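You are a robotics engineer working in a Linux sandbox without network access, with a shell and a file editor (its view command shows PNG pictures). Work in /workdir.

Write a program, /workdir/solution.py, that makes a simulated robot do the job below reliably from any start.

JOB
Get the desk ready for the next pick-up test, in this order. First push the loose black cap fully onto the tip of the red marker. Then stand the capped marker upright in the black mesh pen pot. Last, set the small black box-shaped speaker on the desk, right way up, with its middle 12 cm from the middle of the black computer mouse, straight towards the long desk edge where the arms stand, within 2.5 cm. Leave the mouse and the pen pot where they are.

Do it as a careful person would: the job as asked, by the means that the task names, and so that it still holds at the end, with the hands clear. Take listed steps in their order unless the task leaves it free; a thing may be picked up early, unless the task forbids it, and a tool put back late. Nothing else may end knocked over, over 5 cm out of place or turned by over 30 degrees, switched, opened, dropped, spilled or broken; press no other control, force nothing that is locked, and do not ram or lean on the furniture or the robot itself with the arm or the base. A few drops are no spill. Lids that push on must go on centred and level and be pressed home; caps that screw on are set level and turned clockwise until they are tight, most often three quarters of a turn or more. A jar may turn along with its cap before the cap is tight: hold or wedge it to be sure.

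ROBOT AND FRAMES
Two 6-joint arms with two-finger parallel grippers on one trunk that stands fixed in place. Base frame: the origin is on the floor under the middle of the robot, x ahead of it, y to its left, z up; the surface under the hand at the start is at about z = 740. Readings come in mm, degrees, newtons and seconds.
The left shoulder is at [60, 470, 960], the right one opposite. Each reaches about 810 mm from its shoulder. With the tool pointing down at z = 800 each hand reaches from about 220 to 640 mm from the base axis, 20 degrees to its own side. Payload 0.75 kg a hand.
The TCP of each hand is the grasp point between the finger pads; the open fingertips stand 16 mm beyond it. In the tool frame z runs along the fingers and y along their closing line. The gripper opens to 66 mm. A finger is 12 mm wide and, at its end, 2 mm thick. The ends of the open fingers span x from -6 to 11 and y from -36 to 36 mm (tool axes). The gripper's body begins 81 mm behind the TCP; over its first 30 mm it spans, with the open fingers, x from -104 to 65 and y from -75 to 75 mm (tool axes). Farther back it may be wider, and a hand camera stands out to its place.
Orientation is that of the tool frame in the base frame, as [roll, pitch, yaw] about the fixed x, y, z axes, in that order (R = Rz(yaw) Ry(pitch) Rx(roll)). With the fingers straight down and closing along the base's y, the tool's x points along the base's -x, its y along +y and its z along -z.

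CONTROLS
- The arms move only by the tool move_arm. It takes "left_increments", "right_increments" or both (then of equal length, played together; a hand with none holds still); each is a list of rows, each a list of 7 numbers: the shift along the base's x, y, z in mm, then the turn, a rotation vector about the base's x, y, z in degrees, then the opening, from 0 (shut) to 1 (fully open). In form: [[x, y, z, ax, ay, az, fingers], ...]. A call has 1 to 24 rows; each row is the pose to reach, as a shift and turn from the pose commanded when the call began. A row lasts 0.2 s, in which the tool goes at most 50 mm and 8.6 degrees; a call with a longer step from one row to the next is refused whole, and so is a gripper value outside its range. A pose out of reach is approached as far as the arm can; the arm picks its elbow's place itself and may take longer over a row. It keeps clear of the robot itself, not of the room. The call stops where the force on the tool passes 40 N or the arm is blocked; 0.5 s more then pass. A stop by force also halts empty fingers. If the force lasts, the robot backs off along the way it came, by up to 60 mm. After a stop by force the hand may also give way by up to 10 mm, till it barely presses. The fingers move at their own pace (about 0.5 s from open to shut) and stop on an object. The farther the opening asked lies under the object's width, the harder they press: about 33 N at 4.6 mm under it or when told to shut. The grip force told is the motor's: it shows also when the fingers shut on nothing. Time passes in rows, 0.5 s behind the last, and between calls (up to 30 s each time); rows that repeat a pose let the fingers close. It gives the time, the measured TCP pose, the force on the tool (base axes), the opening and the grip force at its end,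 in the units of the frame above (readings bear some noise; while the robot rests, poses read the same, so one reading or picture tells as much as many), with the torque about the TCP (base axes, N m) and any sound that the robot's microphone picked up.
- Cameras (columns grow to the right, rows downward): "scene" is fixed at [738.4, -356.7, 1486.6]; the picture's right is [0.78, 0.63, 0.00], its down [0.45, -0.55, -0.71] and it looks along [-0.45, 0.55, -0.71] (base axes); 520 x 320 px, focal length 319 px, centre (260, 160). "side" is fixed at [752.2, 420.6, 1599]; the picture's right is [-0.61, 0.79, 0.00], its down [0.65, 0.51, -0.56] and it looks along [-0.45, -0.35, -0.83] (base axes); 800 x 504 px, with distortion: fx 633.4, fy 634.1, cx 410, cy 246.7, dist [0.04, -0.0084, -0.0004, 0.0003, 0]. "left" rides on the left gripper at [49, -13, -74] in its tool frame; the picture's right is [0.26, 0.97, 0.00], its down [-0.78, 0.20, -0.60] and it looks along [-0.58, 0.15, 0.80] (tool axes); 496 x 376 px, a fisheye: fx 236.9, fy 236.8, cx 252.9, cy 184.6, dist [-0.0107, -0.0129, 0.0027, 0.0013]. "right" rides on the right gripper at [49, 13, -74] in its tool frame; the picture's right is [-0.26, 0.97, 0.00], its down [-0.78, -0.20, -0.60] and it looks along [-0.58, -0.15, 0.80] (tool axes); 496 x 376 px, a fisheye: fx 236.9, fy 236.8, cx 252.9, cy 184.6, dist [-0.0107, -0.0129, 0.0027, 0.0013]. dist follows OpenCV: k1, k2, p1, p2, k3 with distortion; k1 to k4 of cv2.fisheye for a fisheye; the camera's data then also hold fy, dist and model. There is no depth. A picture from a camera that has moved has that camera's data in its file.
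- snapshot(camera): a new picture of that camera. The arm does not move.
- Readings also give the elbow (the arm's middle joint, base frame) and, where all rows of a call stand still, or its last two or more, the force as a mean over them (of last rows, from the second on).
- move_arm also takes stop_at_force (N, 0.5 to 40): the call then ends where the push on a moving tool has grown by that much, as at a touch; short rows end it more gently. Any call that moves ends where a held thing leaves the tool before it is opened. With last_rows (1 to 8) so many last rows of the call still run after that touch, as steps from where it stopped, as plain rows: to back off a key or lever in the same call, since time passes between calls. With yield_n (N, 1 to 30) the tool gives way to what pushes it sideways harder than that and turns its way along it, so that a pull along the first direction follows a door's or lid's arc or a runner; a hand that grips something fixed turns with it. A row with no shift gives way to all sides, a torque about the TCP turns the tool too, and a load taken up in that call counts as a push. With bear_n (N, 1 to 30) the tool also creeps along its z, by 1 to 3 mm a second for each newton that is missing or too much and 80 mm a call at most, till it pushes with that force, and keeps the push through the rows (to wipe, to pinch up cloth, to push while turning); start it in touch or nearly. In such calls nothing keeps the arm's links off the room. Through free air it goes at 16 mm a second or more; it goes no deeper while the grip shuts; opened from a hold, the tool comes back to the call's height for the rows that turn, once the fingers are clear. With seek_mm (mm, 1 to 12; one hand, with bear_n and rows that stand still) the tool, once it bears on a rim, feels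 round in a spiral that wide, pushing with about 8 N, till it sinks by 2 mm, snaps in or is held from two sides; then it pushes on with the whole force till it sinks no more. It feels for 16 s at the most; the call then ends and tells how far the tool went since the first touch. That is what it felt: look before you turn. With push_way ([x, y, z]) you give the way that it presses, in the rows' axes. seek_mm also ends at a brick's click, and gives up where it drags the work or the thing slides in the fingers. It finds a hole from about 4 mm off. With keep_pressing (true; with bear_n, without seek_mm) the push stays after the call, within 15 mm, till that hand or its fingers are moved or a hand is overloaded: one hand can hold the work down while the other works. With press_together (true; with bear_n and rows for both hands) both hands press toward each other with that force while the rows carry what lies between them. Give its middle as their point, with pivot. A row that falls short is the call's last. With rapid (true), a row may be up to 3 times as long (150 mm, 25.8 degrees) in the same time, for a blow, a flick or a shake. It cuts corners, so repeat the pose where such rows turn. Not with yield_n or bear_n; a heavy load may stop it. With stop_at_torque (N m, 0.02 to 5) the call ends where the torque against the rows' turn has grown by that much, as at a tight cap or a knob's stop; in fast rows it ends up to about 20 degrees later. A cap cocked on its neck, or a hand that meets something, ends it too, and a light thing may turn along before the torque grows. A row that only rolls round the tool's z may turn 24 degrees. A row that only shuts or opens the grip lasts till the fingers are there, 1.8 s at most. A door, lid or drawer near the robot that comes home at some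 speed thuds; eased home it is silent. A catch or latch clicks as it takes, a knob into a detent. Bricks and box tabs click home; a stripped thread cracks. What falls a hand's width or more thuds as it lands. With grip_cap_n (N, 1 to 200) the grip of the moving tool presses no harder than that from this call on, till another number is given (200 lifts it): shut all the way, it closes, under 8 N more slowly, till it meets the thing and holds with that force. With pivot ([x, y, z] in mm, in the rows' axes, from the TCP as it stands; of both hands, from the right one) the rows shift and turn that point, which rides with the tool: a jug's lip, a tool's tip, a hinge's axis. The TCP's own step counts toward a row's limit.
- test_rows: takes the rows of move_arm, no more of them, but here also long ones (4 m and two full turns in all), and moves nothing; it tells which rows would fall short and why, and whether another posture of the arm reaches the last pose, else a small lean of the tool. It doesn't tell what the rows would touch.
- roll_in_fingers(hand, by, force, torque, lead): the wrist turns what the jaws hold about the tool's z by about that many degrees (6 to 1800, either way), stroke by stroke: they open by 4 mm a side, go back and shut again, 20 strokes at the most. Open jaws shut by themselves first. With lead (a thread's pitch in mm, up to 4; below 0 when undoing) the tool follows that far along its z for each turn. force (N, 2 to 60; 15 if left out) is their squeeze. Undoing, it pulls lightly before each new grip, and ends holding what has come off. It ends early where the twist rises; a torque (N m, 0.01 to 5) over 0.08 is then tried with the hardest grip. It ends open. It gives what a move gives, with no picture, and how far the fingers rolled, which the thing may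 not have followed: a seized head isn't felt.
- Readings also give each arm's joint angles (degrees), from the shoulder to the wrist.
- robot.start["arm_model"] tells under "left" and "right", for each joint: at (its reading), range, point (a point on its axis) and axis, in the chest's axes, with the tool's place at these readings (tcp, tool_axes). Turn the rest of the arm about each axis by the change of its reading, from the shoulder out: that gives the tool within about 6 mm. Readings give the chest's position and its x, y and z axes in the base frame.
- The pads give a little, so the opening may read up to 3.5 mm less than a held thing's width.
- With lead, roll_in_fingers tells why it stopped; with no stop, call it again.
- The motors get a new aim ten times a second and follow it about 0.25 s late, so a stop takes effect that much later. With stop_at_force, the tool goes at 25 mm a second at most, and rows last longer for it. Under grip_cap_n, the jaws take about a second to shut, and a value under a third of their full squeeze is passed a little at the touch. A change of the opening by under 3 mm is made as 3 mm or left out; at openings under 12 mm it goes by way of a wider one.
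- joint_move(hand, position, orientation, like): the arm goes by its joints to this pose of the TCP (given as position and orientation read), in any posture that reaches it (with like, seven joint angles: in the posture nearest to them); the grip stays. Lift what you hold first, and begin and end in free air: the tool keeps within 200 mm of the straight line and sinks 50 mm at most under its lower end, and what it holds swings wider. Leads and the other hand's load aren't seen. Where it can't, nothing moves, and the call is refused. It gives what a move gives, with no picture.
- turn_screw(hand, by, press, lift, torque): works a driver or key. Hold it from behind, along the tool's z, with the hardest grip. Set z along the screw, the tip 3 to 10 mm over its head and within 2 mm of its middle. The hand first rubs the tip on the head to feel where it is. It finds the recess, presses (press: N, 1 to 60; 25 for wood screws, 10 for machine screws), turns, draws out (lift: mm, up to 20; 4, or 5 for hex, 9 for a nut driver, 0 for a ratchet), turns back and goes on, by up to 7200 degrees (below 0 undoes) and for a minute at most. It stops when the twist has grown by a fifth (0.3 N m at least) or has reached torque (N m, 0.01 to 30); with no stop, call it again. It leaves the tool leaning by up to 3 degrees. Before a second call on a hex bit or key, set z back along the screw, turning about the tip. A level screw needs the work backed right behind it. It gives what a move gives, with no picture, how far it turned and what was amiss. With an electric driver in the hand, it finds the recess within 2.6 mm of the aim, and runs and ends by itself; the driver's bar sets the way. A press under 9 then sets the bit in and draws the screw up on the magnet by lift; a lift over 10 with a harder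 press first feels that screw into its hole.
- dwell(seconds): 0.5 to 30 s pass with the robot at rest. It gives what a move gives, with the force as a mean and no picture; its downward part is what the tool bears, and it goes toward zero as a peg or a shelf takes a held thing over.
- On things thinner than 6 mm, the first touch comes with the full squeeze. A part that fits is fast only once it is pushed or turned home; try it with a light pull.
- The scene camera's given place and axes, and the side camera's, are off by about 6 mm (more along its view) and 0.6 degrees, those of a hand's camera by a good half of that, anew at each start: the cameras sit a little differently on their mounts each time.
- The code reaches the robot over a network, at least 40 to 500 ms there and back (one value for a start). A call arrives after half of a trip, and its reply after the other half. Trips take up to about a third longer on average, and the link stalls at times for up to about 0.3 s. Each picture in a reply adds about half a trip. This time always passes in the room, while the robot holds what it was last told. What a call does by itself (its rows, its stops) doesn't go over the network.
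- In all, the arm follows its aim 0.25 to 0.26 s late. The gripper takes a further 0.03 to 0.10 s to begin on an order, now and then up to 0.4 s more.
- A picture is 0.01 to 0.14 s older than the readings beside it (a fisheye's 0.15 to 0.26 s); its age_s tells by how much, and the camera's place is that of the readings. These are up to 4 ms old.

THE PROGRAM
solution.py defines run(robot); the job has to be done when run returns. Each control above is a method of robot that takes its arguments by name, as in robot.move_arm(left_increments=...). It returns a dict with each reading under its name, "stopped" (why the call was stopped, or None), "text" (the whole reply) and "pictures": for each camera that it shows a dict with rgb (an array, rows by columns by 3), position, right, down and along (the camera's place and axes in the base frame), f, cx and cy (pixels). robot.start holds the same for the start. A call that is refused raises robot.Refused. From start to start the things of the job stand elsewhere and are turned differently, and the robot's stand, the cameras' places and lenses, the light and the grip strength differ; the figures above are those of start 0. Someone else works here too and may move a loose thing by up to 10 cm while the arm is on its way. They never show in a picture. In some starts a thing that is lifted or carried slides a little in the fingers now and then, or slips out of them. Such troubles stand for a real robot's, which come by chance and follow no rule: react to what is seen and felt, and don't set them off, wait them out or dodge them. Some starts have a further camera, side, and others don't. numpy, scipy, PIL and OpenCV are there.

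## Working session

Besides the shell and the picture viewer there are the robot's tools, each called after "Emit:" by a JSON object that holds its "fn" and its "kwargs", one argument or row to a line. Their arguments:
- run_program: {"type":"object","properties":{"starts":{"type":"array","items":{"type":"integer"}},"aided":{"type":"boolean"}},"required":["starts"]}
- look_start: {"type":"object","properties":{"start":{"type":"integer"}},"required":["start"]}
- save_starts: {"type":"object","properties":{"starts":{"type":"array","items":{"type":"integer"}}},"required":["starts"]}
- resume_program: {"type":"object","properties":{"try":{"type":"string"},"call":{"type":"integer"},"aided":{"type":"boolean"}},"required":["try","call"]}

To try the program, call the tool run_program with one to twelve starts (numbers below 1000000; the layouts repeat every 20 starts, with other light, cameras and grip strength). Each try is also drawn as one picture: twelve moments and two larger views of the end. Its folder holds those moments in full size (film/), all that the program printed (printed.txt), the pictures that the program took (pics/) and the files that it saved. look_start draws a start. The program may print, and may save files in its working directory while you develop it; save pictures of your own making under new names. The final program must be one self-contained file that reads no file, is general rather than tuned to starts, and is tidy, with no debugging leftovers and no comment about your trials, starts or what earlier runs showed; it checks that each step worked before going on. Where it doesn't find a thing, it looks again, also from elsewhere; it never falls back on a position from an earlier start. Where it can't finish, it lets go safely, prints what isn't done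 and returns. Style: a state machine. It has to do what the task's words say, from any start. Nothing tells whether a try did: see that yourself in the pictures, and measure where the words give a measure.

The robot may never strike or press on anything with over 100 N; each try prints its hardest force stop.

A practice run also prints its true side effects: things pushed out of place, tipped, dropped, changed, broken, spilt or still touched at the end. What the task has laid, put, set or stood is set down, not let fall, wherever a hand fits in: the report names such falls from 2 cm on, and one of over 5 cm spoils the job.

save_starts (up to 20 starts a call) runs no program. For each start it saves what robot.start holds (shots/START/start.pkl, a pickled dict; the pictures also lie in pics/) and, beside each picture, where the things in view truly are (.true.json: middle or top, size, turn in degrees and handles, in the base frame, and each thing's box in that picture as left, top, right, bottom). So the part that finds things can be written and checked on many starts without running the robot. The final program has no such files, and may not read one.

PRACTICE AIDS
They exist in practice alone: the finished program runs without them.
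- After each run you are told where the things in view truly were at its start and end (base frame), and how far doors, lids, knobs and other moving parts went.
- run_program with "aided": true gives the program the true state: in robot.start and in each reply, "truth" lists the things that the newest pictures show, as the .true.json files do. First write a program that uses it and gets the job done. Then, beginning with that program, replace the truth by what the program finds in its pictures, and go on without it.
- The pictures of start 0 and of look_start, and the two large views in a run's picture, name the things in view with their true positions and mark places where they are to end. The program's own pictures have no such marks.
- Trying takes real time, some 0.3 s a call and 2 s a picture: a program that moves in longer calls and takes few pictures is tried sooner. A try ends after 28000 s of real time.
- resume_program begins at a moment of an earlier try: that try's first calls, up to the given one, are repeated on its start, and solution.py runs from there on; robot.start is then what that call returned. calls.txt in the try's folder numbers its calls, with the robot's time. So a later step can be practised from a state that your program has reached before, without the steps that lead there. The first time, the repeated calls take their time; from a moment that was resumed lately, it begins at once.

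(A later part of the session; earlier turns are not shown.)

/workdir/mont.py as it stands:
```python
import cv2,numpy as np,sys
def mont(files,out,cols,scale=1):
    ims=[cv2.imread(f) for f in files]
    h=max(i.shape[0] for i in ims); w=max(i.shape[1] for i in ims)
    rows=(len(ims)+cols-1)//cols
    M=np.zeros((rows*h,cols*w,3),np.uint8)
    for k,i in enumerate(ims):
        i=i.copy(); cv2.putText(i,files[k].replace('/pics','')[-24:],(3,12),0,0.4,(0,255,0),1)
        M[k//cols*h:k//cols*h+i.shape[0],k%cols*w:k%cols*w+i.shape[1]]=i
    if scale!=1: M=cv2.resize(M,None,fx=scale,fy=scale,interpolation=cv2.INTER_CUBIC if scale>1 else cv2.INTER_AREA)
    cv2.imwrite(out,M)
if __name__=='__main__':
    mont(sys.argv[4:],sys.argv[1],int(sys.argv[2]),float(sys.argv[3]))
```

View /workdir/v/a.png

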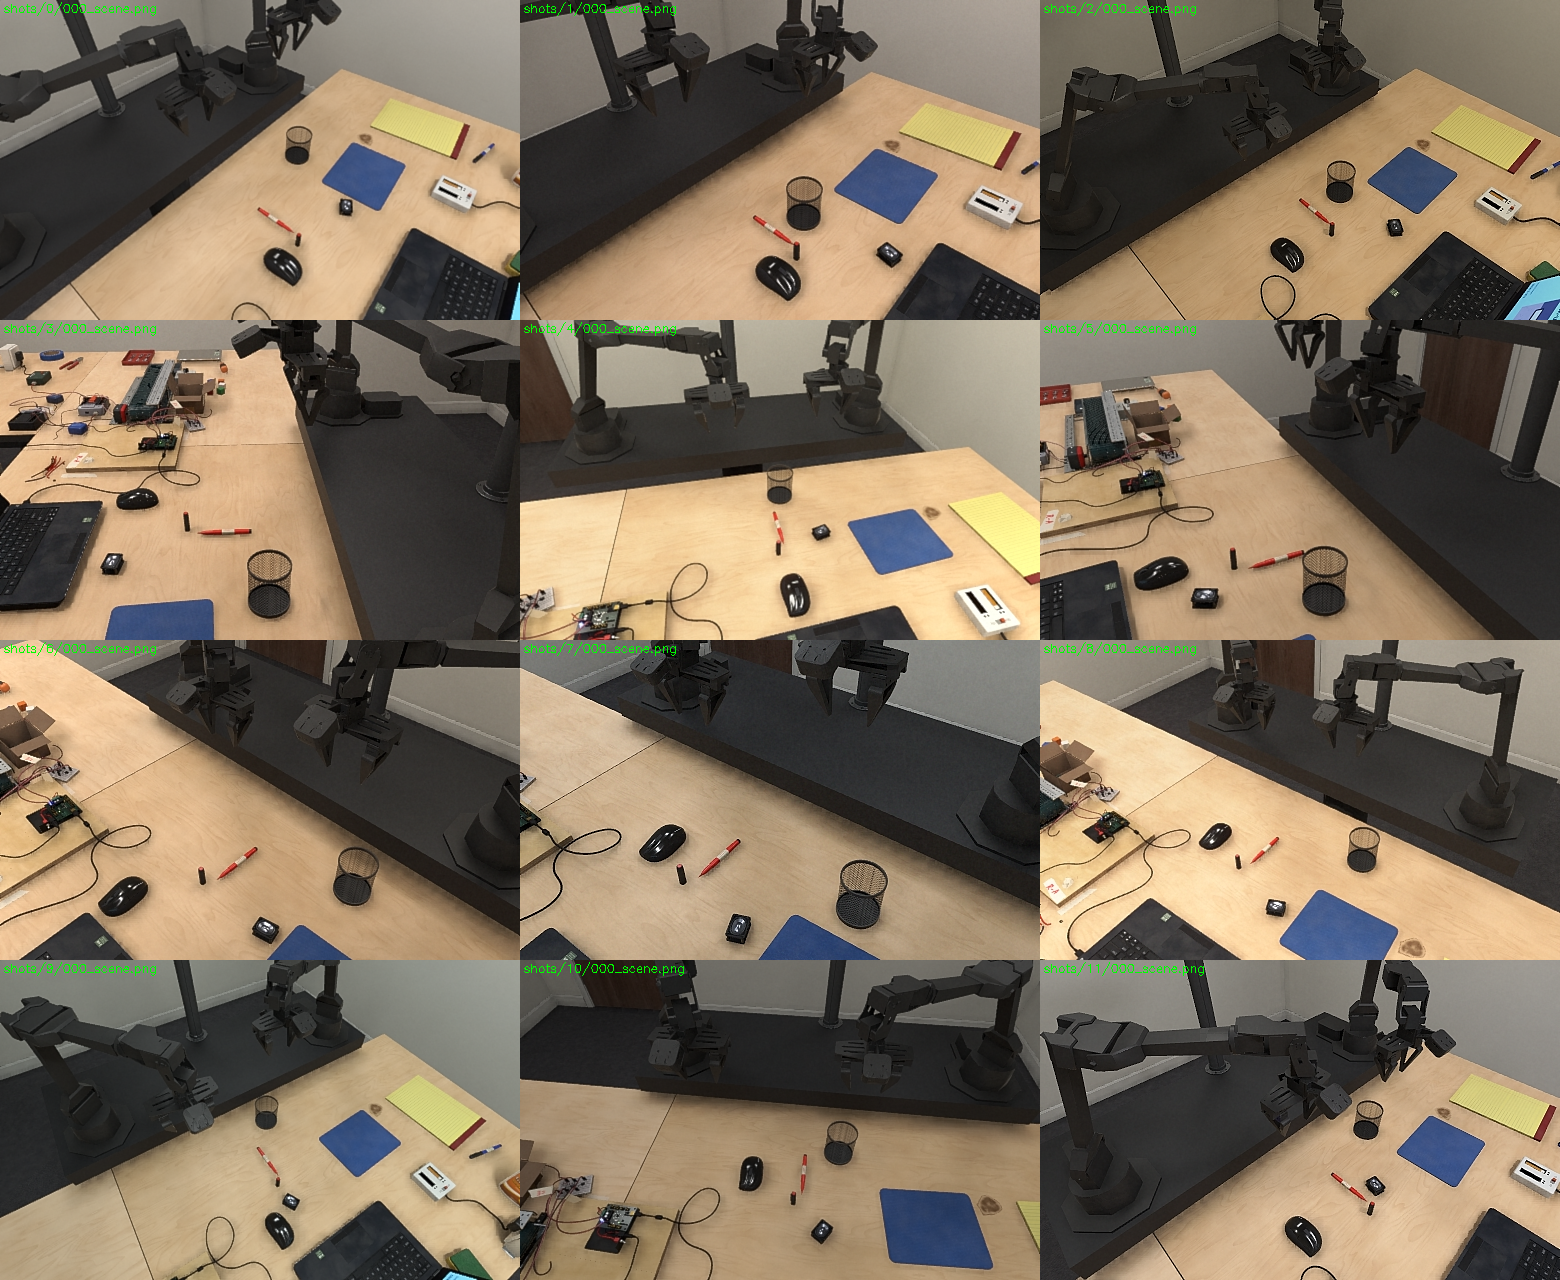

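View /workdir/v/b.png

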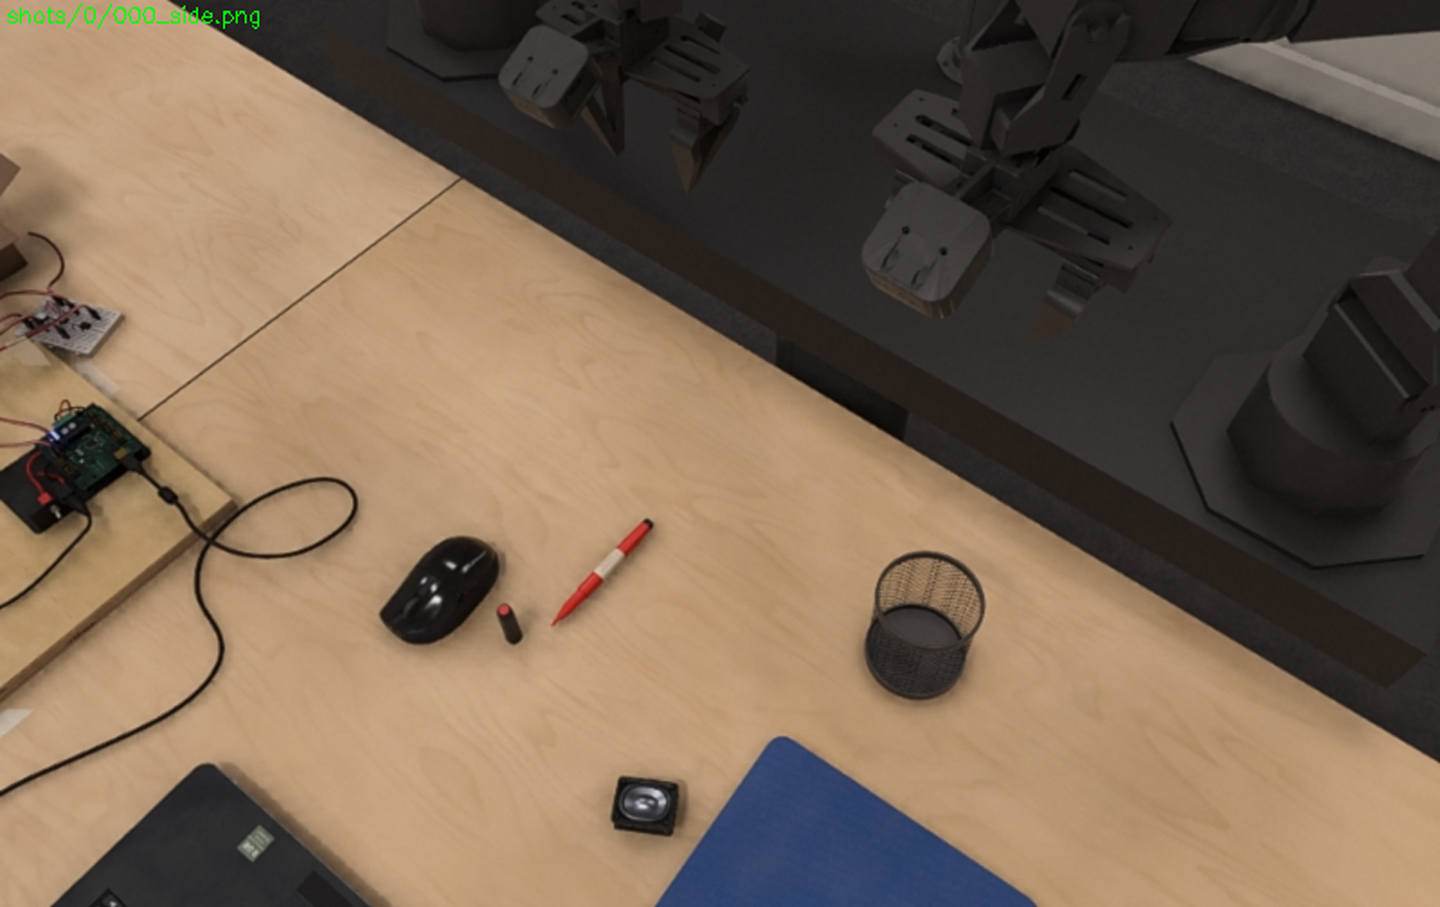

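```bash
cd /workdir; cat > crop.py <<'E'
import cv2,json,numpy as np
ims=[]
for s in range(20):
    im=cv2.imread(f'shots/{s}/pics/000_side.png')
    th={t['name']:t for t in json.load(open(f'shots/{s}/pics/000_side.true.json'))['things']}
    b=th['red marker cap']['box']; b2=th['red marker']['box']
    cx=(min(b[0],b2[0])+max(b[2],b2[2]))//2; cy=(min(b[1],b2[1])+max(b[3],b2[3]))//2
    im=cv2.copyMakeBorder(im,80,80,80,80,0)
    c=im[cy+80-50:cy+80+50,cx+80-65:cx+80+65]
    ims.append(cv2.resize(c,None,fx=3,fy=3,interpolation=cv2.INTER_CUBIC))
M=np.vstack([np.hstack(ims[i*4:i*4+4]) for i in range(5)])
cv2.imwrite('v/a.png',M)
E
python3 crop.py;  python3 mont.py v/b.png 3 1 shots/{1,2,3,4,5,6}/pics/000_left.png shots/{1,2,3,4,5,6}/pics/000_right.png
```

```text
(no output)
```

View /workdir/v/a.png

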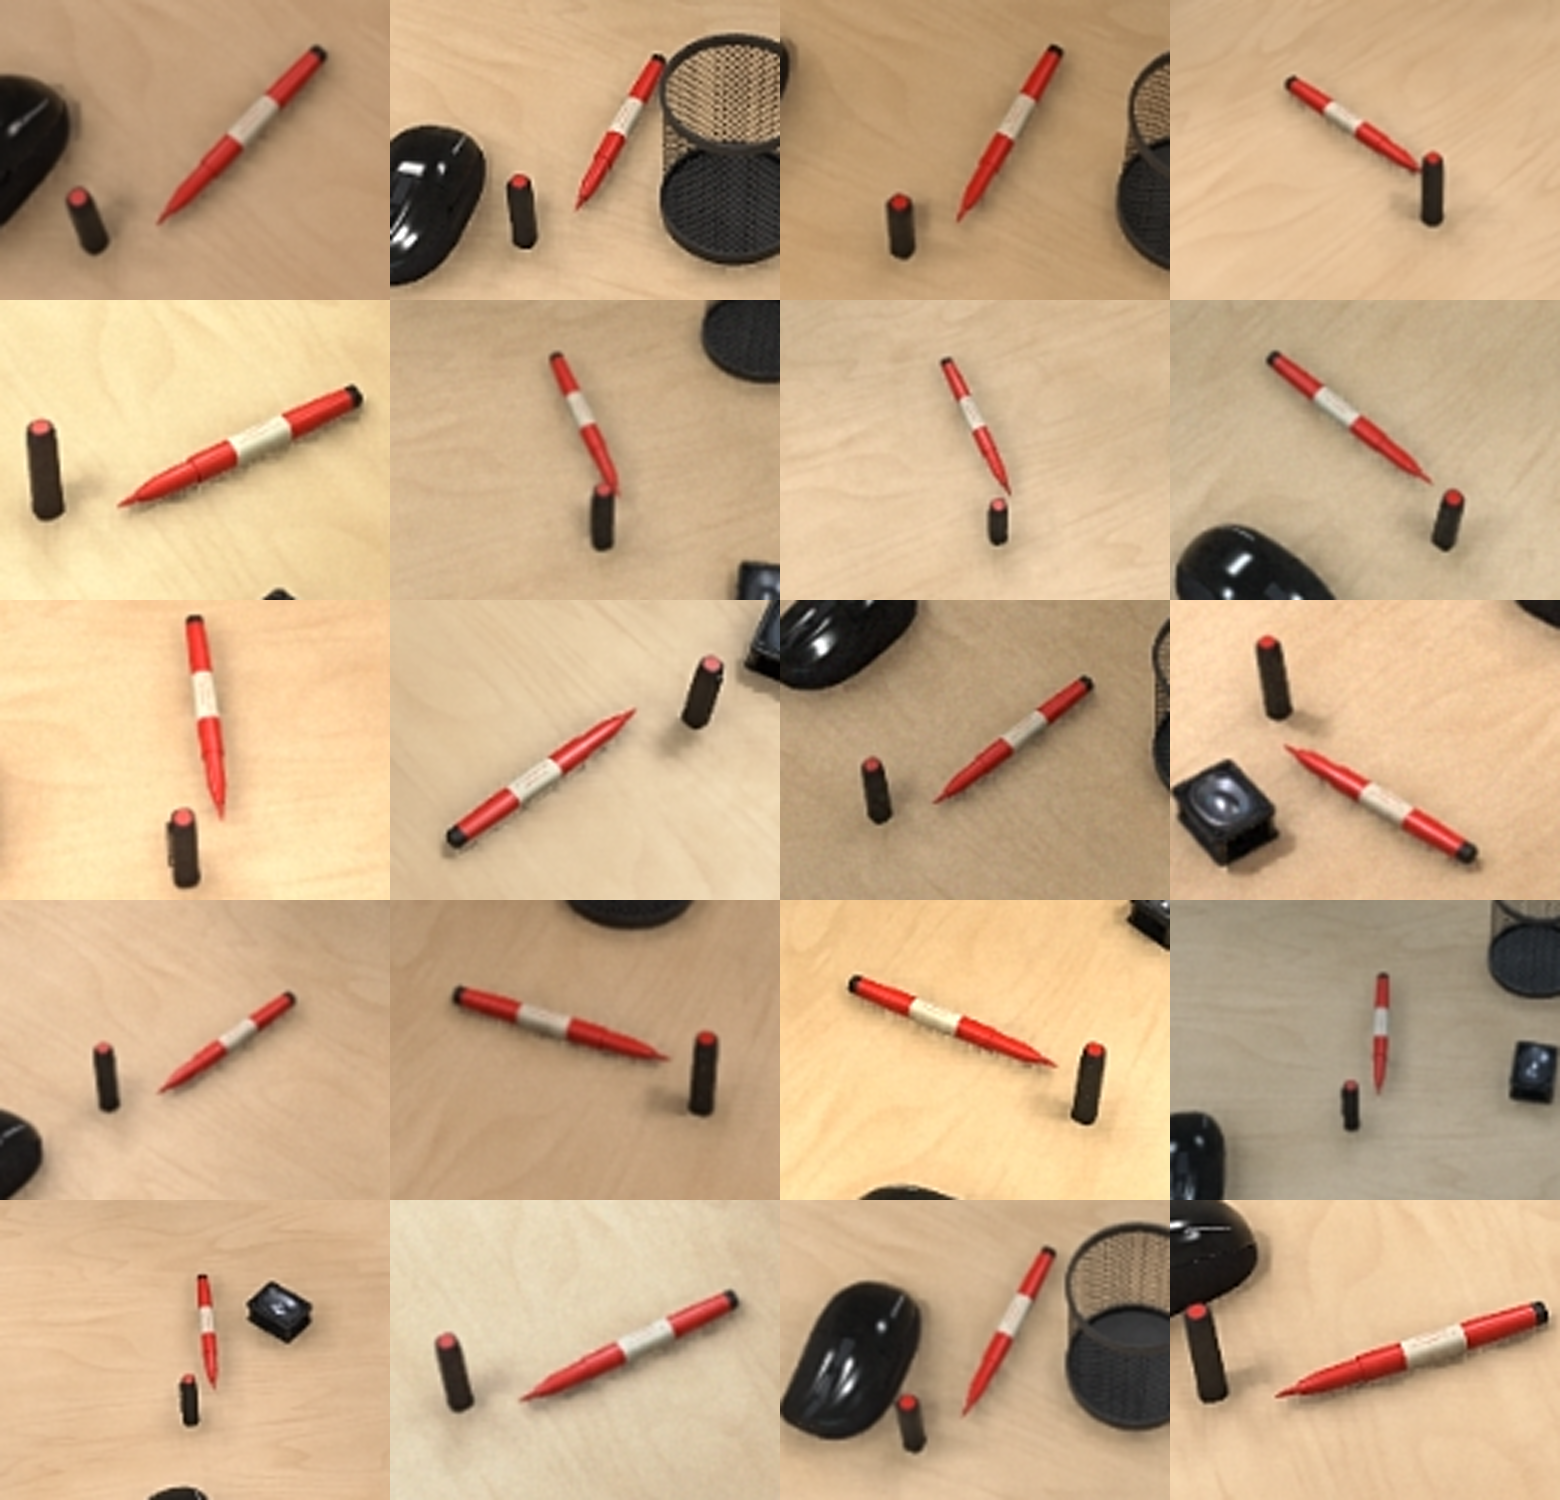

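View /workdir/v/b.png

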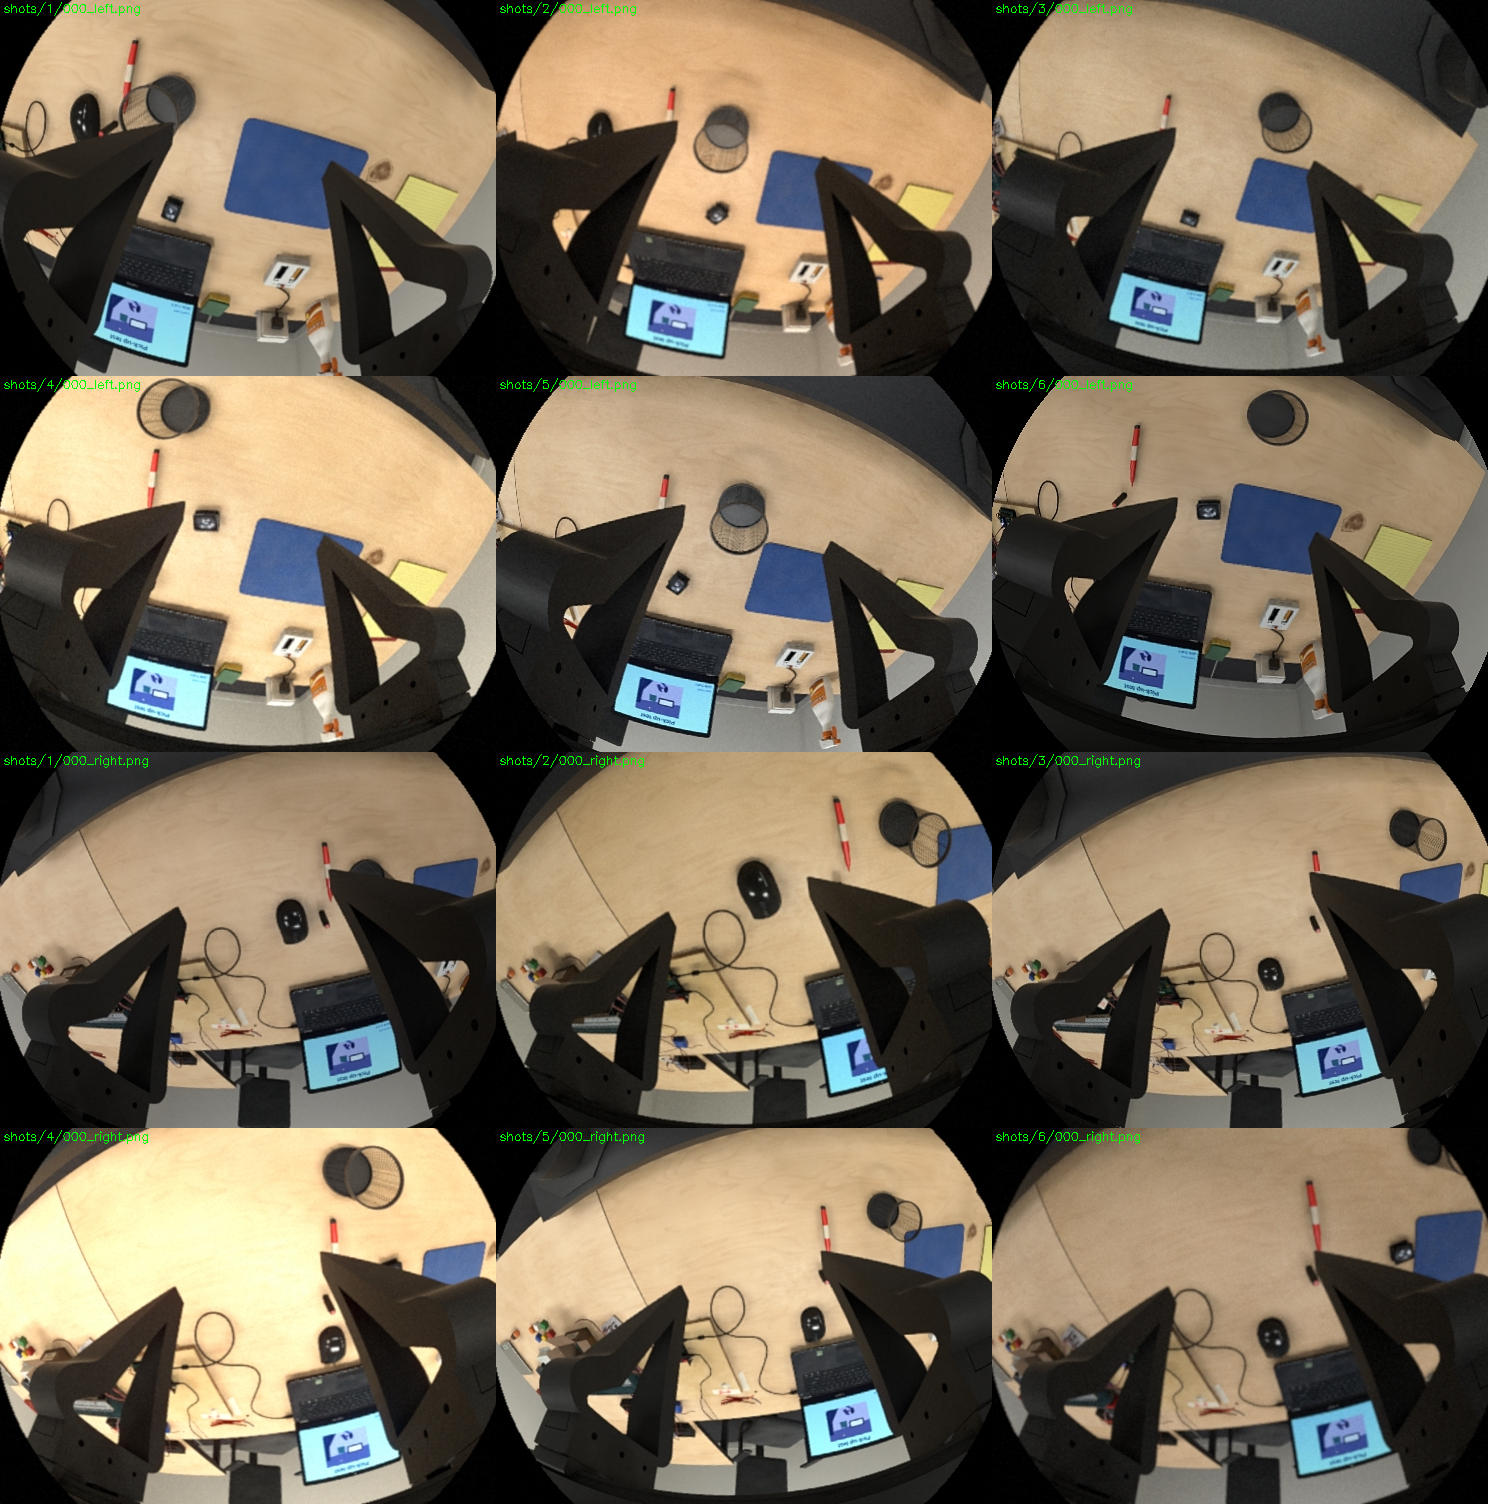

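```bash
cd /workdir; mkdir -p dev; cat > dev/base.py <<'E'
import numpy as np, cv2, pickle, time, os
from scipy.spatial.transform import Rotation as Rot
np.set_printoptions(precision=1, suppress=True, linewidth=200)
def unit(v):
    v=np.asarray(v,float); return v/np.linalg.norm(v)
def tool_R(z,y):
    z=unit(z); y=np.asarray(y,float); y=unit(y-z*(y@z)); return np.column_stack([np.cross(y,z),y,z])
class Dev:
    def __init__(s,robot):
        s.r=robot; s.last=robot.start; s.log=[]; s.open={h:min(1,robot.start[h+'_opening']/66) for h in('left','right')}
    def pose(s,h):
        return np.array(s.last[h+'_position'],float),Rot.from_euler('xyz',s.last[h+'_orientation'],degrees=True).as_matrix()
    def rec(s,tag,r):
        s.last={**s.last,**r}; s.log.append((tag,r)); return r
    def rel(s,h,d=(0,0,0),rv=(0,0,0),op=None,step=30,hold=0,**kw):
        d=np.array(d,float); rv=np.array(rv,float)
        if op is not None: s.open[h]=op
        n=int(max(1,np.ceil(np.linalg.norm(d)/step),np.ceil(np.linalg.norm(rv)/8)))
        k=int(np.ceil(n/20)); n=int(np.ceil(n/k))
        for _ in range(k):
            rows=[[*(d/k*i/n),*(rv/k*i/n),s.open[h]] for i in range(1,n+1)]
            rows+=[rows[-1]]*hold
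            r=s.rec('move',s.r.move_arm(**{h+'_increments':[[float(x) for x in w] for w in rows]},**kw))
            if r['stopped']: print('STOP',r['stopped']); break
        return r
    def goto(s,h,p,R,it=2,op=None,verbose=False,**kw):
        for i in range(it):
            p0,R0=s.pose(h)
            r=s.rel(h,p-p0,Rot.from_matrix(R@R0.T).as_rotvec(degrees=True),op,**kw)
            p0,R0=s.pose(h)
            if verbose or i==it-1: print(h,'goto',np.array(p),'err',p0-p,Rot.from_matrix(R0@R.T).as_rotvec(degrees=True),'F',r[h+'_wrist_force'],'q',r[h+'_joint angles'],'t',r['t'])
        return r
    def snap(s,c,tag=''):
        return s.rec('snap '+c+' '+tag,s.r.snapshot(camera=c))
    def truth(s):
        t=s.last.get('truth'); 
        if isinstance(t,dict): t=t.get('things',t)
        return {x['name']:x for x in t}
    def save(s):
        pickle.dump(s.log,open('log.pkl','wb'))
E
cat > dev/e1.py <<'E'
def run(robot):
    d=Dev(robot)
    print(os.getcwd(), os.listdir('.'), os.path.exists('/workdir/dev'), [m for m in dir(robot) if not m.startswith('_')])
    print(str(robot.start['truth'])[:600])
    try:
        r=d.rel('left',(0,0,-20)); print(r['text'], list(r), list(r['pictures']))
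        r=d.snap('left'); print(r['text'], list(r), list(r['pictures']))
        print(robot.test_rows(left_increments=[[300,-300,-300,0,0,0,1],[600,-600,-300,0,0,0,1]]))
        d.goto('right',np.array([300,-250,950.]),tool_R([0,0,-1],[0,1,0]),verbose=True)
        R=tool_R([0.2,0,-1],[0,1,0])
        d.goto('left',np.array([440,50,900.]),R,it=4,verbose=True)
        d.snap('left');d.snap('scene');d.snap('side')
        for v in [(1,0,0)]*6+[(-1,0,0)]*6+[(0,1,0)]*6+[(0,-1,0)]*6+[(0,0,1)]*6+[(0,0,-1)]*6:
            r=d.rel('left',v); print(v,r['left_position'],r['left_orientation'],r['left_wrist_force'],r['t'])
        for p in [(440,50,900),(440,90,900),(440,50,900),(440,10,900),(440,50,900),(400,50,900),(440,50,900),(440,50,850),(440,50,800)]:
            d.goto('left',np.array(p,float),R,it=2,verbose=True); d.snap('left')
    finally:
        d.save()
E
cat dev/base.py dev/e1.py > solution.py
```

```text
(no output)
```

Emit:
{"fn": "run_program", "kwargs": {
  "starts": [0],
  "aided": true
}}

```text
start 0: the program ran to its end; ended at 54 s after 75 calls; force stops 0; side effects: none; picture: runs/002_start0/film.png
truly, at the start (base frame, mm): red marker middle [463.0, 50.0, 746.0], turned -90.0 degrees; pen pot middle [360.0, 299.0, 789.0], turned -23.0 degrees; small speaker middle [591.0, 209.0, 750.0], turned 121.0 degrees; desk top [645.0, -300.0, 740.0], turned -90.0 degrees; computer mouse middle [556.0, -44.0, 760.0], turned -89.0 degrees; red marker cap middle [550.0, 30.0, 765.0], turned -90.0 degrees; main mouse button middle [582.0, -30.0, 763.0], turned to -0.0 degrees (shut 0.0, open 2.0); scroll wheel middle [587.0, -42.0, 761.0], turned to -0.0 degrees (shut 0.0, open 360.0); menu mouse button middle [586.0, -55.0, 762.0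], turned to -0.0 degrees (shut 0.0, open 2.0)
truly, at the end (base frame, mm): red marker middle [414.0, 78.0, 746.0], turned -92.0 degrees; pen pot middle [360.0, 299.0, 789.0], turned -23.0 degrees; small speaker middle [591.0, 209.0, 750.0], turned 121.0 degrees; desk top [645.0, -300.0, 740.0], turned -90.0 degrees; computer mouse middle [556.0, -44.0, 760.0], turned -89.0 degrees; red marker cap middle [550.0, 30.0, 765.0], turned -90.0 degrees; main mouse button middle [582.0, -30.0, 763.0], turned to -0.0 degrees (shut 0.0, open 2.0); scroll wheel middle [587.0, -42.0, 761.0], turned to -0.0 degrees (shut 0.0, open 360.0); menu mouse button middle [586.0, -55.0, 762.0], turned to -0.0 degrees (shut 0.0, open 2.0); mouse mat middle [570.0, 370.0, 742.0], turned -87.0 degrees; usb cable middle [715.0, -185.0, 747.0]; small usb plug middle [642.0, -312.0, 772.0], turned -2.0 degrees; board usb socket middle [641.0, -349.0, 772.0], slid to 0.0 (shut 0.0, open 0.0); first lead plug middle [556.0, -526.0, 756.0], turned -70.0 degrees; first signal lead middle [584.0, -520.0, 779.0]; wide tape strip middle [600.0, -476.0, 740.0], turned -90.0 degrees
truly, parts that move: main mouse button turns from 0 (shut) to 2 (open) degrees: -0 at the start, -0 to -0 on the way, -0 at the end; scroll wheel turns from 0 (shut) to 360 (open) degrees: -0 at the start, -0 to -0 on the way, -0 at the end; menu mouse button turns from 0 (shut) to 2 (open) degrees: -0 at the start, -0 to -0 on the way, -0 at the end; board usb socket slides from 0 (shut) to 0 (open) mm: 0 at the start, 0 to 0 on the way, 0 at the end
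179.9, 11.1, -179.9] [7.2, -7.6, 3.9] 37.0
left goto [440.  50. 900.] err [ 0.3 -1.1 -4.4] [0.2 0.2 0.1] F [11.4, -12.6, 1.6] q [50.9, 42.6, 0.0, 56.8, -9.0, 74.0, 53.0] t 37.7
left goto [440.  50. 900.] err [-1.6  1.6 -8. ] [0.7 0.7 0.1] F [18.0, -22.4, 0.0] q [51.0, 42.6, 0.0, 57.4, -9.0, 74.0, 53.0] t 38.5
left goto [440.  90. 900.] err [-0.1 -1.5  3. ] [ 0.1  0.3 -0.3] F [16.2, -19.6, 0.1] q [48.2, 35.1, 0.0, 68.9, -8.8, 68.9, 50.4] t 39.6
left goto [440.  90. 900.] err [-0.2  0.7 -1.3] [ 0.1 -0.1 -0.2] F [16.8, -19.6, -0.2] q [48.1, 34.7, 0.0, 70.3, -9.2, 67.5, 50.8] t 40.4
left goto [440.  50. 900.] err [ 1.3  3.6 17.5] [-1.2 -1.2 -0. ] F [-16.1, 19.8, -4.2] q [50.7, 39.3, 0.0, 58.7, -9.3, 73.3, 52.7] t 41.5
left goto [440.  50. 900.] err [-1.3 -0.5 -1.5] [-0.1 -0.3 -0. ] F [-15.8, 20.2, -2.9] q [51.1, 41.7, 0.0, 57.9, -9.3, 73.2, 53.2] t 42.2
left goto [440.  10. 900.] err [-0.1 -0.7 -0.4] [-0.2  0.1  0.1] F [-20.1, 27.6, -5.4] q [53.4, 51.9, 0.0, 38.6, -8.9, 82.7, 54.0] t 43.4
left goto [440.  10. 900.] err [-0.1 -1.1 -0.4] [-0.2  0.1  0.1] F [-12.5, 17.7, -2.5] q [53.5, 52.1, 0.0, 38.3, -8.9, 82.9, 54.1] t 44.3
left goto [440.  50. 900.] err [ -0.8  -0.1 -18.3] [1.5 1.  0.2] F [18.4, -22.5, 0.1] q [51.1, 44.2, 0.0, 56.5, -9.2, 74.2, 53.2] t 45.4
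left goto [440.  50. 900.] err [-0.4 -0.3 -3.8] [0.5 0.2 0.1] F [1.1, -2.1, -7.1] q [51.0, 42.5, 0.0, 56.8, -9.2, 74.2, 53.0] t 46.1
left goto [400.  50. 900.] err [ 3.1 -0.2  6.6] [-0.2 -0.3 -0.1] F [15.5, -21.2, 1.6] q [54.2, 36.0, 0.0, 66.6, -9.8, 70.6, 56.7] t 47.2
left goto [400.  50. 900.] err [-0.3  0.5  0.5] [-0.3 -0.1 -0.1] F [15.3, -22.1, -0.3] q [54.3, 35.8, 0.0, 68.1, -9.7, 69.4, 57.1] t 48.0
left goto [440.  50. 900.] err [-0.1  2.2 14.2] [-1.1 -1.   0.2] F [-16.1, 19.8, -4.3] q [50.8, 39.7, 0.0, 58.6, -9.2, 73.3, 53.0] t 49.0
left goto [440.  50. 900.] err [ 0.6  0.9 -1.1] [-0.  -0.1 -0.1] F [-16.5, 21.8, -3.9] q [50.8, 41.9, 0.0, 57.5, -9.1, 73.6, 52.7] t 49.8
left goto [440.  50. 850.] err [-1.  -1.7  6.3] [-0.6  0.  -0.1] F [5.0, -4.7, 6.5] q [51.0, 44.0, 0.0, 61.8, -9.1, 66.8, 53.9] t 50.9
left goto [440.  50. 850.] err [-1.3  0.  -1.9] [ 0.2  0.1 -0.2] F [-3.8, 5.7, 2.9] q [51.0, 44.8, 0.0, 62.0, -9.5, 66.5, 54.1] t 51.6
left goto [440.  50. 800.] err [ 1.  -2.9  3.5] [-0.2  0.   0.4] F [5.5, -6.0, 5.2] q [51.0, 49.1, 0.0, 62.9, -9.9, 61.2, 55.6] t 52.7
left goto [440.  50. 800.] err [-0.2 -0.1 -3. ] [ 0.2 -0.1  0. ] F [4.4, -7.5, 4.6] q [51.0, 49.1, 0.0, 64.2, -10.3, 60.1, 55.7] t 53.4
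```

```bash
cd /workdir; ls runs/002_start0 runs/002_start0/pics | head -60; head -c 9000 runs/002_start0/printed.txt; head -5 runs/002_start0/calls.txt
```

```text
runs/002_start0:
calls.txt
film
film.png
log.pkl
pics
printed.txt
solution.py

runs/002_start0/pics:
000_left.json
000_left.png
000_right.json
000_right.png
000_scene.json
000_scene.png
000_side.json
000_side.png
002_left.json
002_left.png
011_left.json
011_left.png
012_scene.json
012_scene.png
013_side.json
013_side.png
057_left.json
057_left.png
060_left.json
060_left.png
064_left.json
064_left.png
067_left.json
067_left.png
070_left.json
070_left.png
074_left.json
074_left.png
077_left.json
077_left.png
080_left.json
080_left.png
084_left.json
084_left.png
/workdir/runs/002_start0 ['.link', 'solution.py', 'printed.txt', 'pics'] True ['Refused', 'start']
[{'name': 'red marker', 'centre': [463.0, 50.0, 746.0], 'size': [12.0, 12.0, 126.0], 'yaw': -90.0, 'tilt': 90, 'foot_top_z': [740.0, 752.0]}, {'name': 'pen pot', 'centre': [360.0, 299.0, 789.0], 'size': [80.0, 80.0, 98.0], 'yaw': -23.0, 'tilt': 0, 'foot_top_z': [740.0, 838.0]}, {'name': 'small speaker', 'centre': [591.0, 209.0, 750.0], 'size': [46.0, 35.0, 20.0], 'yaw': 121.0, 'tilt': 0, 'foot_top_z': [740.0, 759.0]}, {'name': 'desk', 'top': [645.0, -300.0, 740.0], 'size': [2360.0, 890.0], 'yaw': -90.0}, {'name': 'computer mouse', 'centre': [556.0, -44.0, 760.0], 'size': [62.0, 106.0, 39.0], '
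t: 0.8
left_position: [322.8, 266.0, 1095.0]
left_orientation: [179.6, -0.8, 179.9]
left_wrist_force: [8.9, -8.6, 8.4]
left_ft_torque: [0.31, 0.24, 0.02]
left_opening: 66.1
left_grip_force: 0.0
left_joint angles: [37.7, -4.1, 0.0, 88.2, 0.2, 96.9, 37.6]
left_elbow: [90.0, 447.0, 1264.1]
right_position: [288.6, -29.0, 1044.0]
right_orientation: [-179.3, -0.3, 180.0]
right_wrist_force: [1.8, 2.0, 2.9]
right_ft_torque: [-0.28, 0.31, 0.02]
right_opening: 66.1
right_grip_force: 0.1
right_joint angles: [62.6, 30.8, 0.0, 48.3, 0.0, 101.7, 62.5]
right_elbow: [154.0, -288.1, 1186.9]
left joints allow a turn about the tool's z of: [210.0, -130.0]
chest position: [-0.2, 0.1, 960.0]
chest axes: [[1.0, 0.0, 0.0], [0.0, 1.0, 0.0], [0.0, 0.0, 1.0]] ['stopped', 'text', 't', 'left_position', 'left_orientation', 'left_wrist_force', 'left_ft_torque', 'left_opening', 'left_grip_force', 'left_joint angles', 'left_elbow', 'right_position', 'right_orientation', 'right_wrist_force', 'right_ft_torque', 'right_opening', 'right_grip_force', 'right_joint angles', 'right_elbow', "left joints allow a turn about the tool's z of", 'chest position', 'chest axes', 'truth', 'pictures'] []
taken ['stopped', 'text', 'taken', 'truth', 'pictures'] ['left']
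{'stopped': None, 'text': 'left hand would fall short: row 1, 2 (row 1: the arm is stretched; short by 202.0 mm and 0.0 degrees; no clear posture reaches the last pose from here)', 'left hand would fall short': 'row 1, 2 (row 1: the arm is stretched; short by 202.0 mm and 0.0 degrees; no clear posture reaches the last pose from here)', 'truth': [{'name': 'red marker', 'centre': [463.0, 50.0, 746.0], 'size': [12.0, 12.0, 126.0], 'yaw': -90.0, 'tilt': 90, 'foot_top_z': [740.0, 752.0]}, {'name': 'pen pot', 'centre': [360.0, 299.0, 789.0], 'size': [80.0, 80.0, 98.0], 'yaw': -23.0, 'tilt': 0, 'foot_top_z': [740.0, 838.0]}, {'name': 'small speaker', 'centre': [591.0, 209.0, 750.0], 'size': [46.0, 35.0, 20.0], 'yaw': 121.0, 'tilt': 0, 'foot_top_z': [740.0, 759.0]}, {'name': 'desk', 'top': [645.0, -300.0, 740.0], 'size': [2360.0, 890.0], 'yaw': -90.0}, {'name': 'computer mouse', 'centre': [556.0, -44.0, 760.0], 'size': [62.0, 106.0, 39.0], 'yaw': -89.0, 'tilt': 0, 'foot_top_z': [740.0, 779.0]}, {'name': 'red marker cap', 'centre': [550.0, 30.0, 765.0], 'size': [13.0, 13.0, 50.0], 'yaw': -90.0, 'tilt': 0, 'foot_top_z': [740.0, 789.0]}, {'name': 'main mouse button', 'centre': [582.0, -30.0, 763.0], 'handles': [[585.0, -24.0, 767.0]], 'moves': 'turns', 'axis': [-0.03, 1.0, 0.0], 'pivot': [544.0, -44.0, 776.0], 'now': -0.0, 'shut_open': [0.0, 2.0]}, {'name': 'scroll wheel', 'centre': [587.0, -42.0, 761.0], 'handles': [[587.0, -42.0, 772.0]], 'moves': 'turns', 'axis': [-0.03, 1.0, 0.0], 'pivot': [587.0, -42.0, 761.0], 'now': -0.0, 'shut_open': [0.0, 360.0]}, {'name': 'menu mouse button', 'centre': [586.0, -55.0, 762.0], 'handles': [[586.0, -58.0, 765.0]], 'moves': 'turns', 'axis': [-0.03, 1.0, 0.0], 'pivot': [544.0, -44.0, 776.0], 'now': -0.0, 'shut_open': [0.0, 2.0]}, {'name': 'mouse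 mat', 'centre': [570.0, 370.0, 742.0], 'size': [230.0, 190.0, 3.0], 'yaw': -87.0, 'tilt': 0, 'foot_top_z': [740.0, 743.0]}], 'pictures': {}}
right goto [ 300. -250.  950.] err [-1.5 -1.9  1.6] [-0.2  0.7  0.1] F [11.5, 11.4, 1.5] q [42.2, -2.4, 0.0, 114.1, 0.3, 69.0, 42.0] t 3.3
right goto [ 300. -250.  950.] err [ 1.4 -0.7  1.4] [ 0.4  0.1 -0. ] F [10.0, 9.0, 2.5] q [42.0, -2.4, 0.0, 114.2, 0.4, 68.2, 41.8] t 4.0
left goto [440.  50. 900.] err [-4.   5.8 -0.6] [ 0.4  0.  -0.2] F [-15.4, 19.2, -2.7] q [50.9, 40.4, 0.0, 60.0, -9.3, 72.9, 52.9] t 6.8
left goto [440.  50. 900.] err [ 0.6 -0.1 -1.4] [ 0.2 -0.3 -0.3] F [-14.6, 18.3, -1.3] q [51.0, 42.0, 0.0, 57.4, -9.4, 73.6, 52.9] t 7.6
left goto [440.  50. 900.] err [ 0.1 -1.3 -0.9] [-0.2 -0.2  0.2] F [-17.0, 21.1, -3.7] q [51.0, 42.0, 0.0, 57.3, -9.1, 73.6, 53.1] t 8.3
left goto [440.  50. 900.] err [-0.5 -0.5 -0.6] [-0.   0.   0.1] F [-17.2, 19.6, -4.0] q [51.0, 42.0, 0.0, 57.2, -9.1, 73.9, 53.1] t 9.1
(1, 0, 0) [439.7, 49.4, 899.6] [-179.9, 11.3, -179.9] [-15.4, 19.3, -2.9] 10.1
(1, 0, 0) [440.5, 49.5, 899.7] [-179.9, 11.3, -179.8] [-13.8, 16.5, -0.9] 10.9
(1, 0, 0) [440.6, 49.5, 899.8] [-179.9, 11.3, -179.8] [-13.1, 16.4, -1.4] 11.7
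(1, 0, 0) [442.4, 49.6, 899.2] [-179.9, 11.4, -179.9] [-18.7, 21.3, -3.2] 12.4
(1, 0, 0) [442.8, 49.6, 900.1] [-179.9, 11.4, -179.9] [-18.5, 21.6, -3.9] 13.2
(1, 0, 0) [444.5, 49.1, 900.4] [-179.9, 11.4, -179.9] [-17.6, 21.3, -2.8] 14.0
(-1, 0, 0) [444.6, 49.0, 900.4] [-179.8, 11.4, -179.8] [-9.7, 10.8, -0.7] 14.7
(-1, 0, 0) [444.7, 49.0, 900.4] [-179.8, 11.4, -179.8] [-8.1, 10.0, -0.5] 15.5
(-1, 0, 0) [444.6, 49.0, 900.3] [-179.8, 11.4, -179.8] [3.3, -2.9, 2.5] 16.3
(-1, 0, 0) [444.2, 48.6, 900.1] [-179.8, 11.4, -179.8] [5.9, -6.5, 4.9] 17.1
(-1, 0, 0) [443.0, 48.6, 897.8] [-179.9, 11.3, -179.9] [8.8, -9.4, 4.6] 17.9
(-1, 0, 0) [441.6, 48.6, 896.5] [179.9, 11.2, -179.9] [11.4, -12.1, 4.4] 18.6
(0, 1, 0) [440.8, 49.6, 893.3] [179.7, 11.0, 180.0] [11.8, -14.8, 3.0] 19.4
(0, 1, 0) [439.6, 50.9, 890.2] [179.4, 10.8, 179.9] [14.2, -17.5, 2.5] 20.2
(0, 1, 0) [439.5, 51.0, 890.1] [179.4, 10.7, 179.9] [12.8, -15.8, 2.1] 20.9
(0, 1, 0) [438.6, 51.9, 888.1] [179.3, 10.6, 179.9] [15.2, -19.1, 2.0] 21.7
(0, 1, 0) [439.1, 52.4, 888.1] [179.3, 10.6, 179.9] [14.8, -19.2, 1.7] 22.5
(0, 1, 0) [438.7, 54.0, 885.5] [179.0, 10.4, 179.9] [16.6, -22.1, 1.0] 23.2
(0, -1, 0) [438.7, 54.1, 885.6] [179.0, 10.4, 180.0] [1.5, -3.1, -3.6] 24.0
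(0, -1, 0) [438.8, 54.0, 885.8] [179.1, 10.4, 180.0] [1.1, -1.0, -3.8] 24.8
(0, -1, 0) [439.0, 54.3, 886.1] [179.1, 10.5, 180.0] [-8.3, 11.2, -6.7] 25.5
(0, -1, 0) [440.0, 52.8, 889.4] [179.3, 10.7, -180.0] [-9.7, 13.0, -5.5] 26.3
(0, -1, 0) [439.5, 52.0, 889.8] [179.4, 10.7, -180.0] [-7.2, 10.3, -4.2] 27.1
(0, -1, 0) [438.8, 51.8, 890.1] [179.3, 10.7, 179.9] [-9.7, 13.6, -6.0] 27.8
(0, 0, 1) [439.5, 51.0, 893.1] [179.4, 10.8, 180.0] [-11.4, 15.0, -5.8] 28.6
(0, 0, 1) [439.5, 50.8, 893.3] [179.5, 10.8, 180.0] [-1.7, 2.2, -3.3] 29.3
(0, 0, 1) [439.4, 50.9, 894.5] [179.4, 10.7, 180.0] [-11.3, 14.6, -5.5] 30.1
(0, 0, 1) [439.4, 50.8, 894.8] [179.4, 10.7, 180.0] [-10.6, 13.4, -5.8] 30.9
(0, 0, 1) [439.4, 50.9, 895.4] [179.3, 10.7, -179.9] [-11.3, 14.9, -4.4] 31.6
(0, 0, 1) [439.3, 51.0, 895.7] [179.3, 10.7, -179.9] [-9.7, 13.6, -5.7] 32.4
(0, 0, -1) [439.4, 50.7, 896.2] [179.3, 10.7, -179.9] [-5.9, 7.4, -4.4] 33.1
(0, 0, -1) [439.4, 50.6, 896.4] [179.4, 10.7, -179.9] [-2.4, 3.5, -1.4] 33.9
(0, 0, -1) [439.5, 50.4, 896.5] [179.4, 10.8, -179.9] [-1.6, 1.8, 0.3] 34.7
(0, 0, -1) [440.0, 49.9, 896.6] [179.6, 10.9, -179.9] [3.8, -3.3, 1.7] 35.4
(0, 0, -1) [440.1, 49.4, 896.5] [179.7, 11.0, -179.9] [8.8, -11.0, 3.5] 36.2
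(0, 0, -1) [440.8, 48.7, 896.4] [179.9, 11.1, -179.9] [7.2, -7.6, 3.9] 37.0
left goto [440.  50. 900.] err [ 0.3 -1.1 -4.4] [0.2 0.2 0.1] F [11.4, -12.6, 1.6] q [50.9, 42.6, 0.0, 56.8, -9.0, 74.0, 53.0] t 37.7
left goto [440.  50. 900.] err [-1.6  1.6 -8. ] [0.7 0.7 0.1] F [18.0, -22.4, 0.0] q [51.0, 42.6, 0.0, 57.4, -9.0, 74.0, 53.0] t 38.5
left goto [440.  90. 900.] err [-0.1 -1.5  3. ] [ 0.1  0.3 -0.3] F [16.2, -19.6, 0.1] q [48.2, 35.1, 0.0, 68.9, -8.8, 68.9, 50.4] t 39.6
left goto [440.  90. 900.] err [-0.2  0.7 -1.3] [ 0.1 -0.1 -0.2] F [16.8, -19.6, -0.2] q [48.1, 34.7, 0.0, 70.3, -9.2, 67.5, 50.8] t 40.4
left goto [440.  50. 900.] err [ 1.3  3.6 17.5] [-1.2 -1.2 -0. ] F [-16.1, 19.8, -4.2] q [50.7, 39.3, 0.0, 58.7, -9.3, 73.3, 52.7] t 41.5
left goto [440.  50. 900.] err [-1.3 -0.5 -1.5] [-0.1 -0.3 -0. ] F [-15.8, 20.2, -2.9] q [51.1, 41.7, 0.0, 57.9, -9.3, 73.2, 53.2] t 42.2
left goto [440.  10. 900.] err [-0.1 -0.7 -0.4] [-0.2  0.1  0.1] F [-20.1, 27.6, -5.4] q [53.4, 51.9, 0.0, 38.6, -8.9, 82.7, 54.0] t 43.4
left goto [440.  10. 900.] err [-0.1 -1.1 -0.4] [-0.2  0.1  0.1] F [-12.5, 17.7, -2.5] q [53.5, 52.1, 0.0, 38.3, -8.9, 82.9, 54.1] t 44.3
left goto [440.  50. 900.] err [ -0.8  -0.1 -18.3] [1.5 1.  0.2] F [18.4, -22.5, 0.1] q [51.1, 44.2, 0.0, 56.5, -9.2, 74.2, 53.2] t 45.4
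left goto [440.  50. 900.] err [-0.4 -0.3 -3.8] [0.5 0.2 0.1] F [1.1, -2.1, -7.1] q [51.0, 42.5, 0.0, 56.8, -9.2, 74.2, 53.0] t 46.1
left goto [400.  50. 900.] err [ 3.1 -0.2  6.6] [-0.2 -0.3 -0.1] F [15.5, -21.2, 1.6] q [54.2, 36.0, 0.0, 66.6, -9.8, 70.6, 56.7] t 47.2
left goto [41 0.8 s move_arm
2 0.8 s snapshot
3 0.9 s test_rows
4 3.3 s move_arm
5 4.0 s move_arm
```

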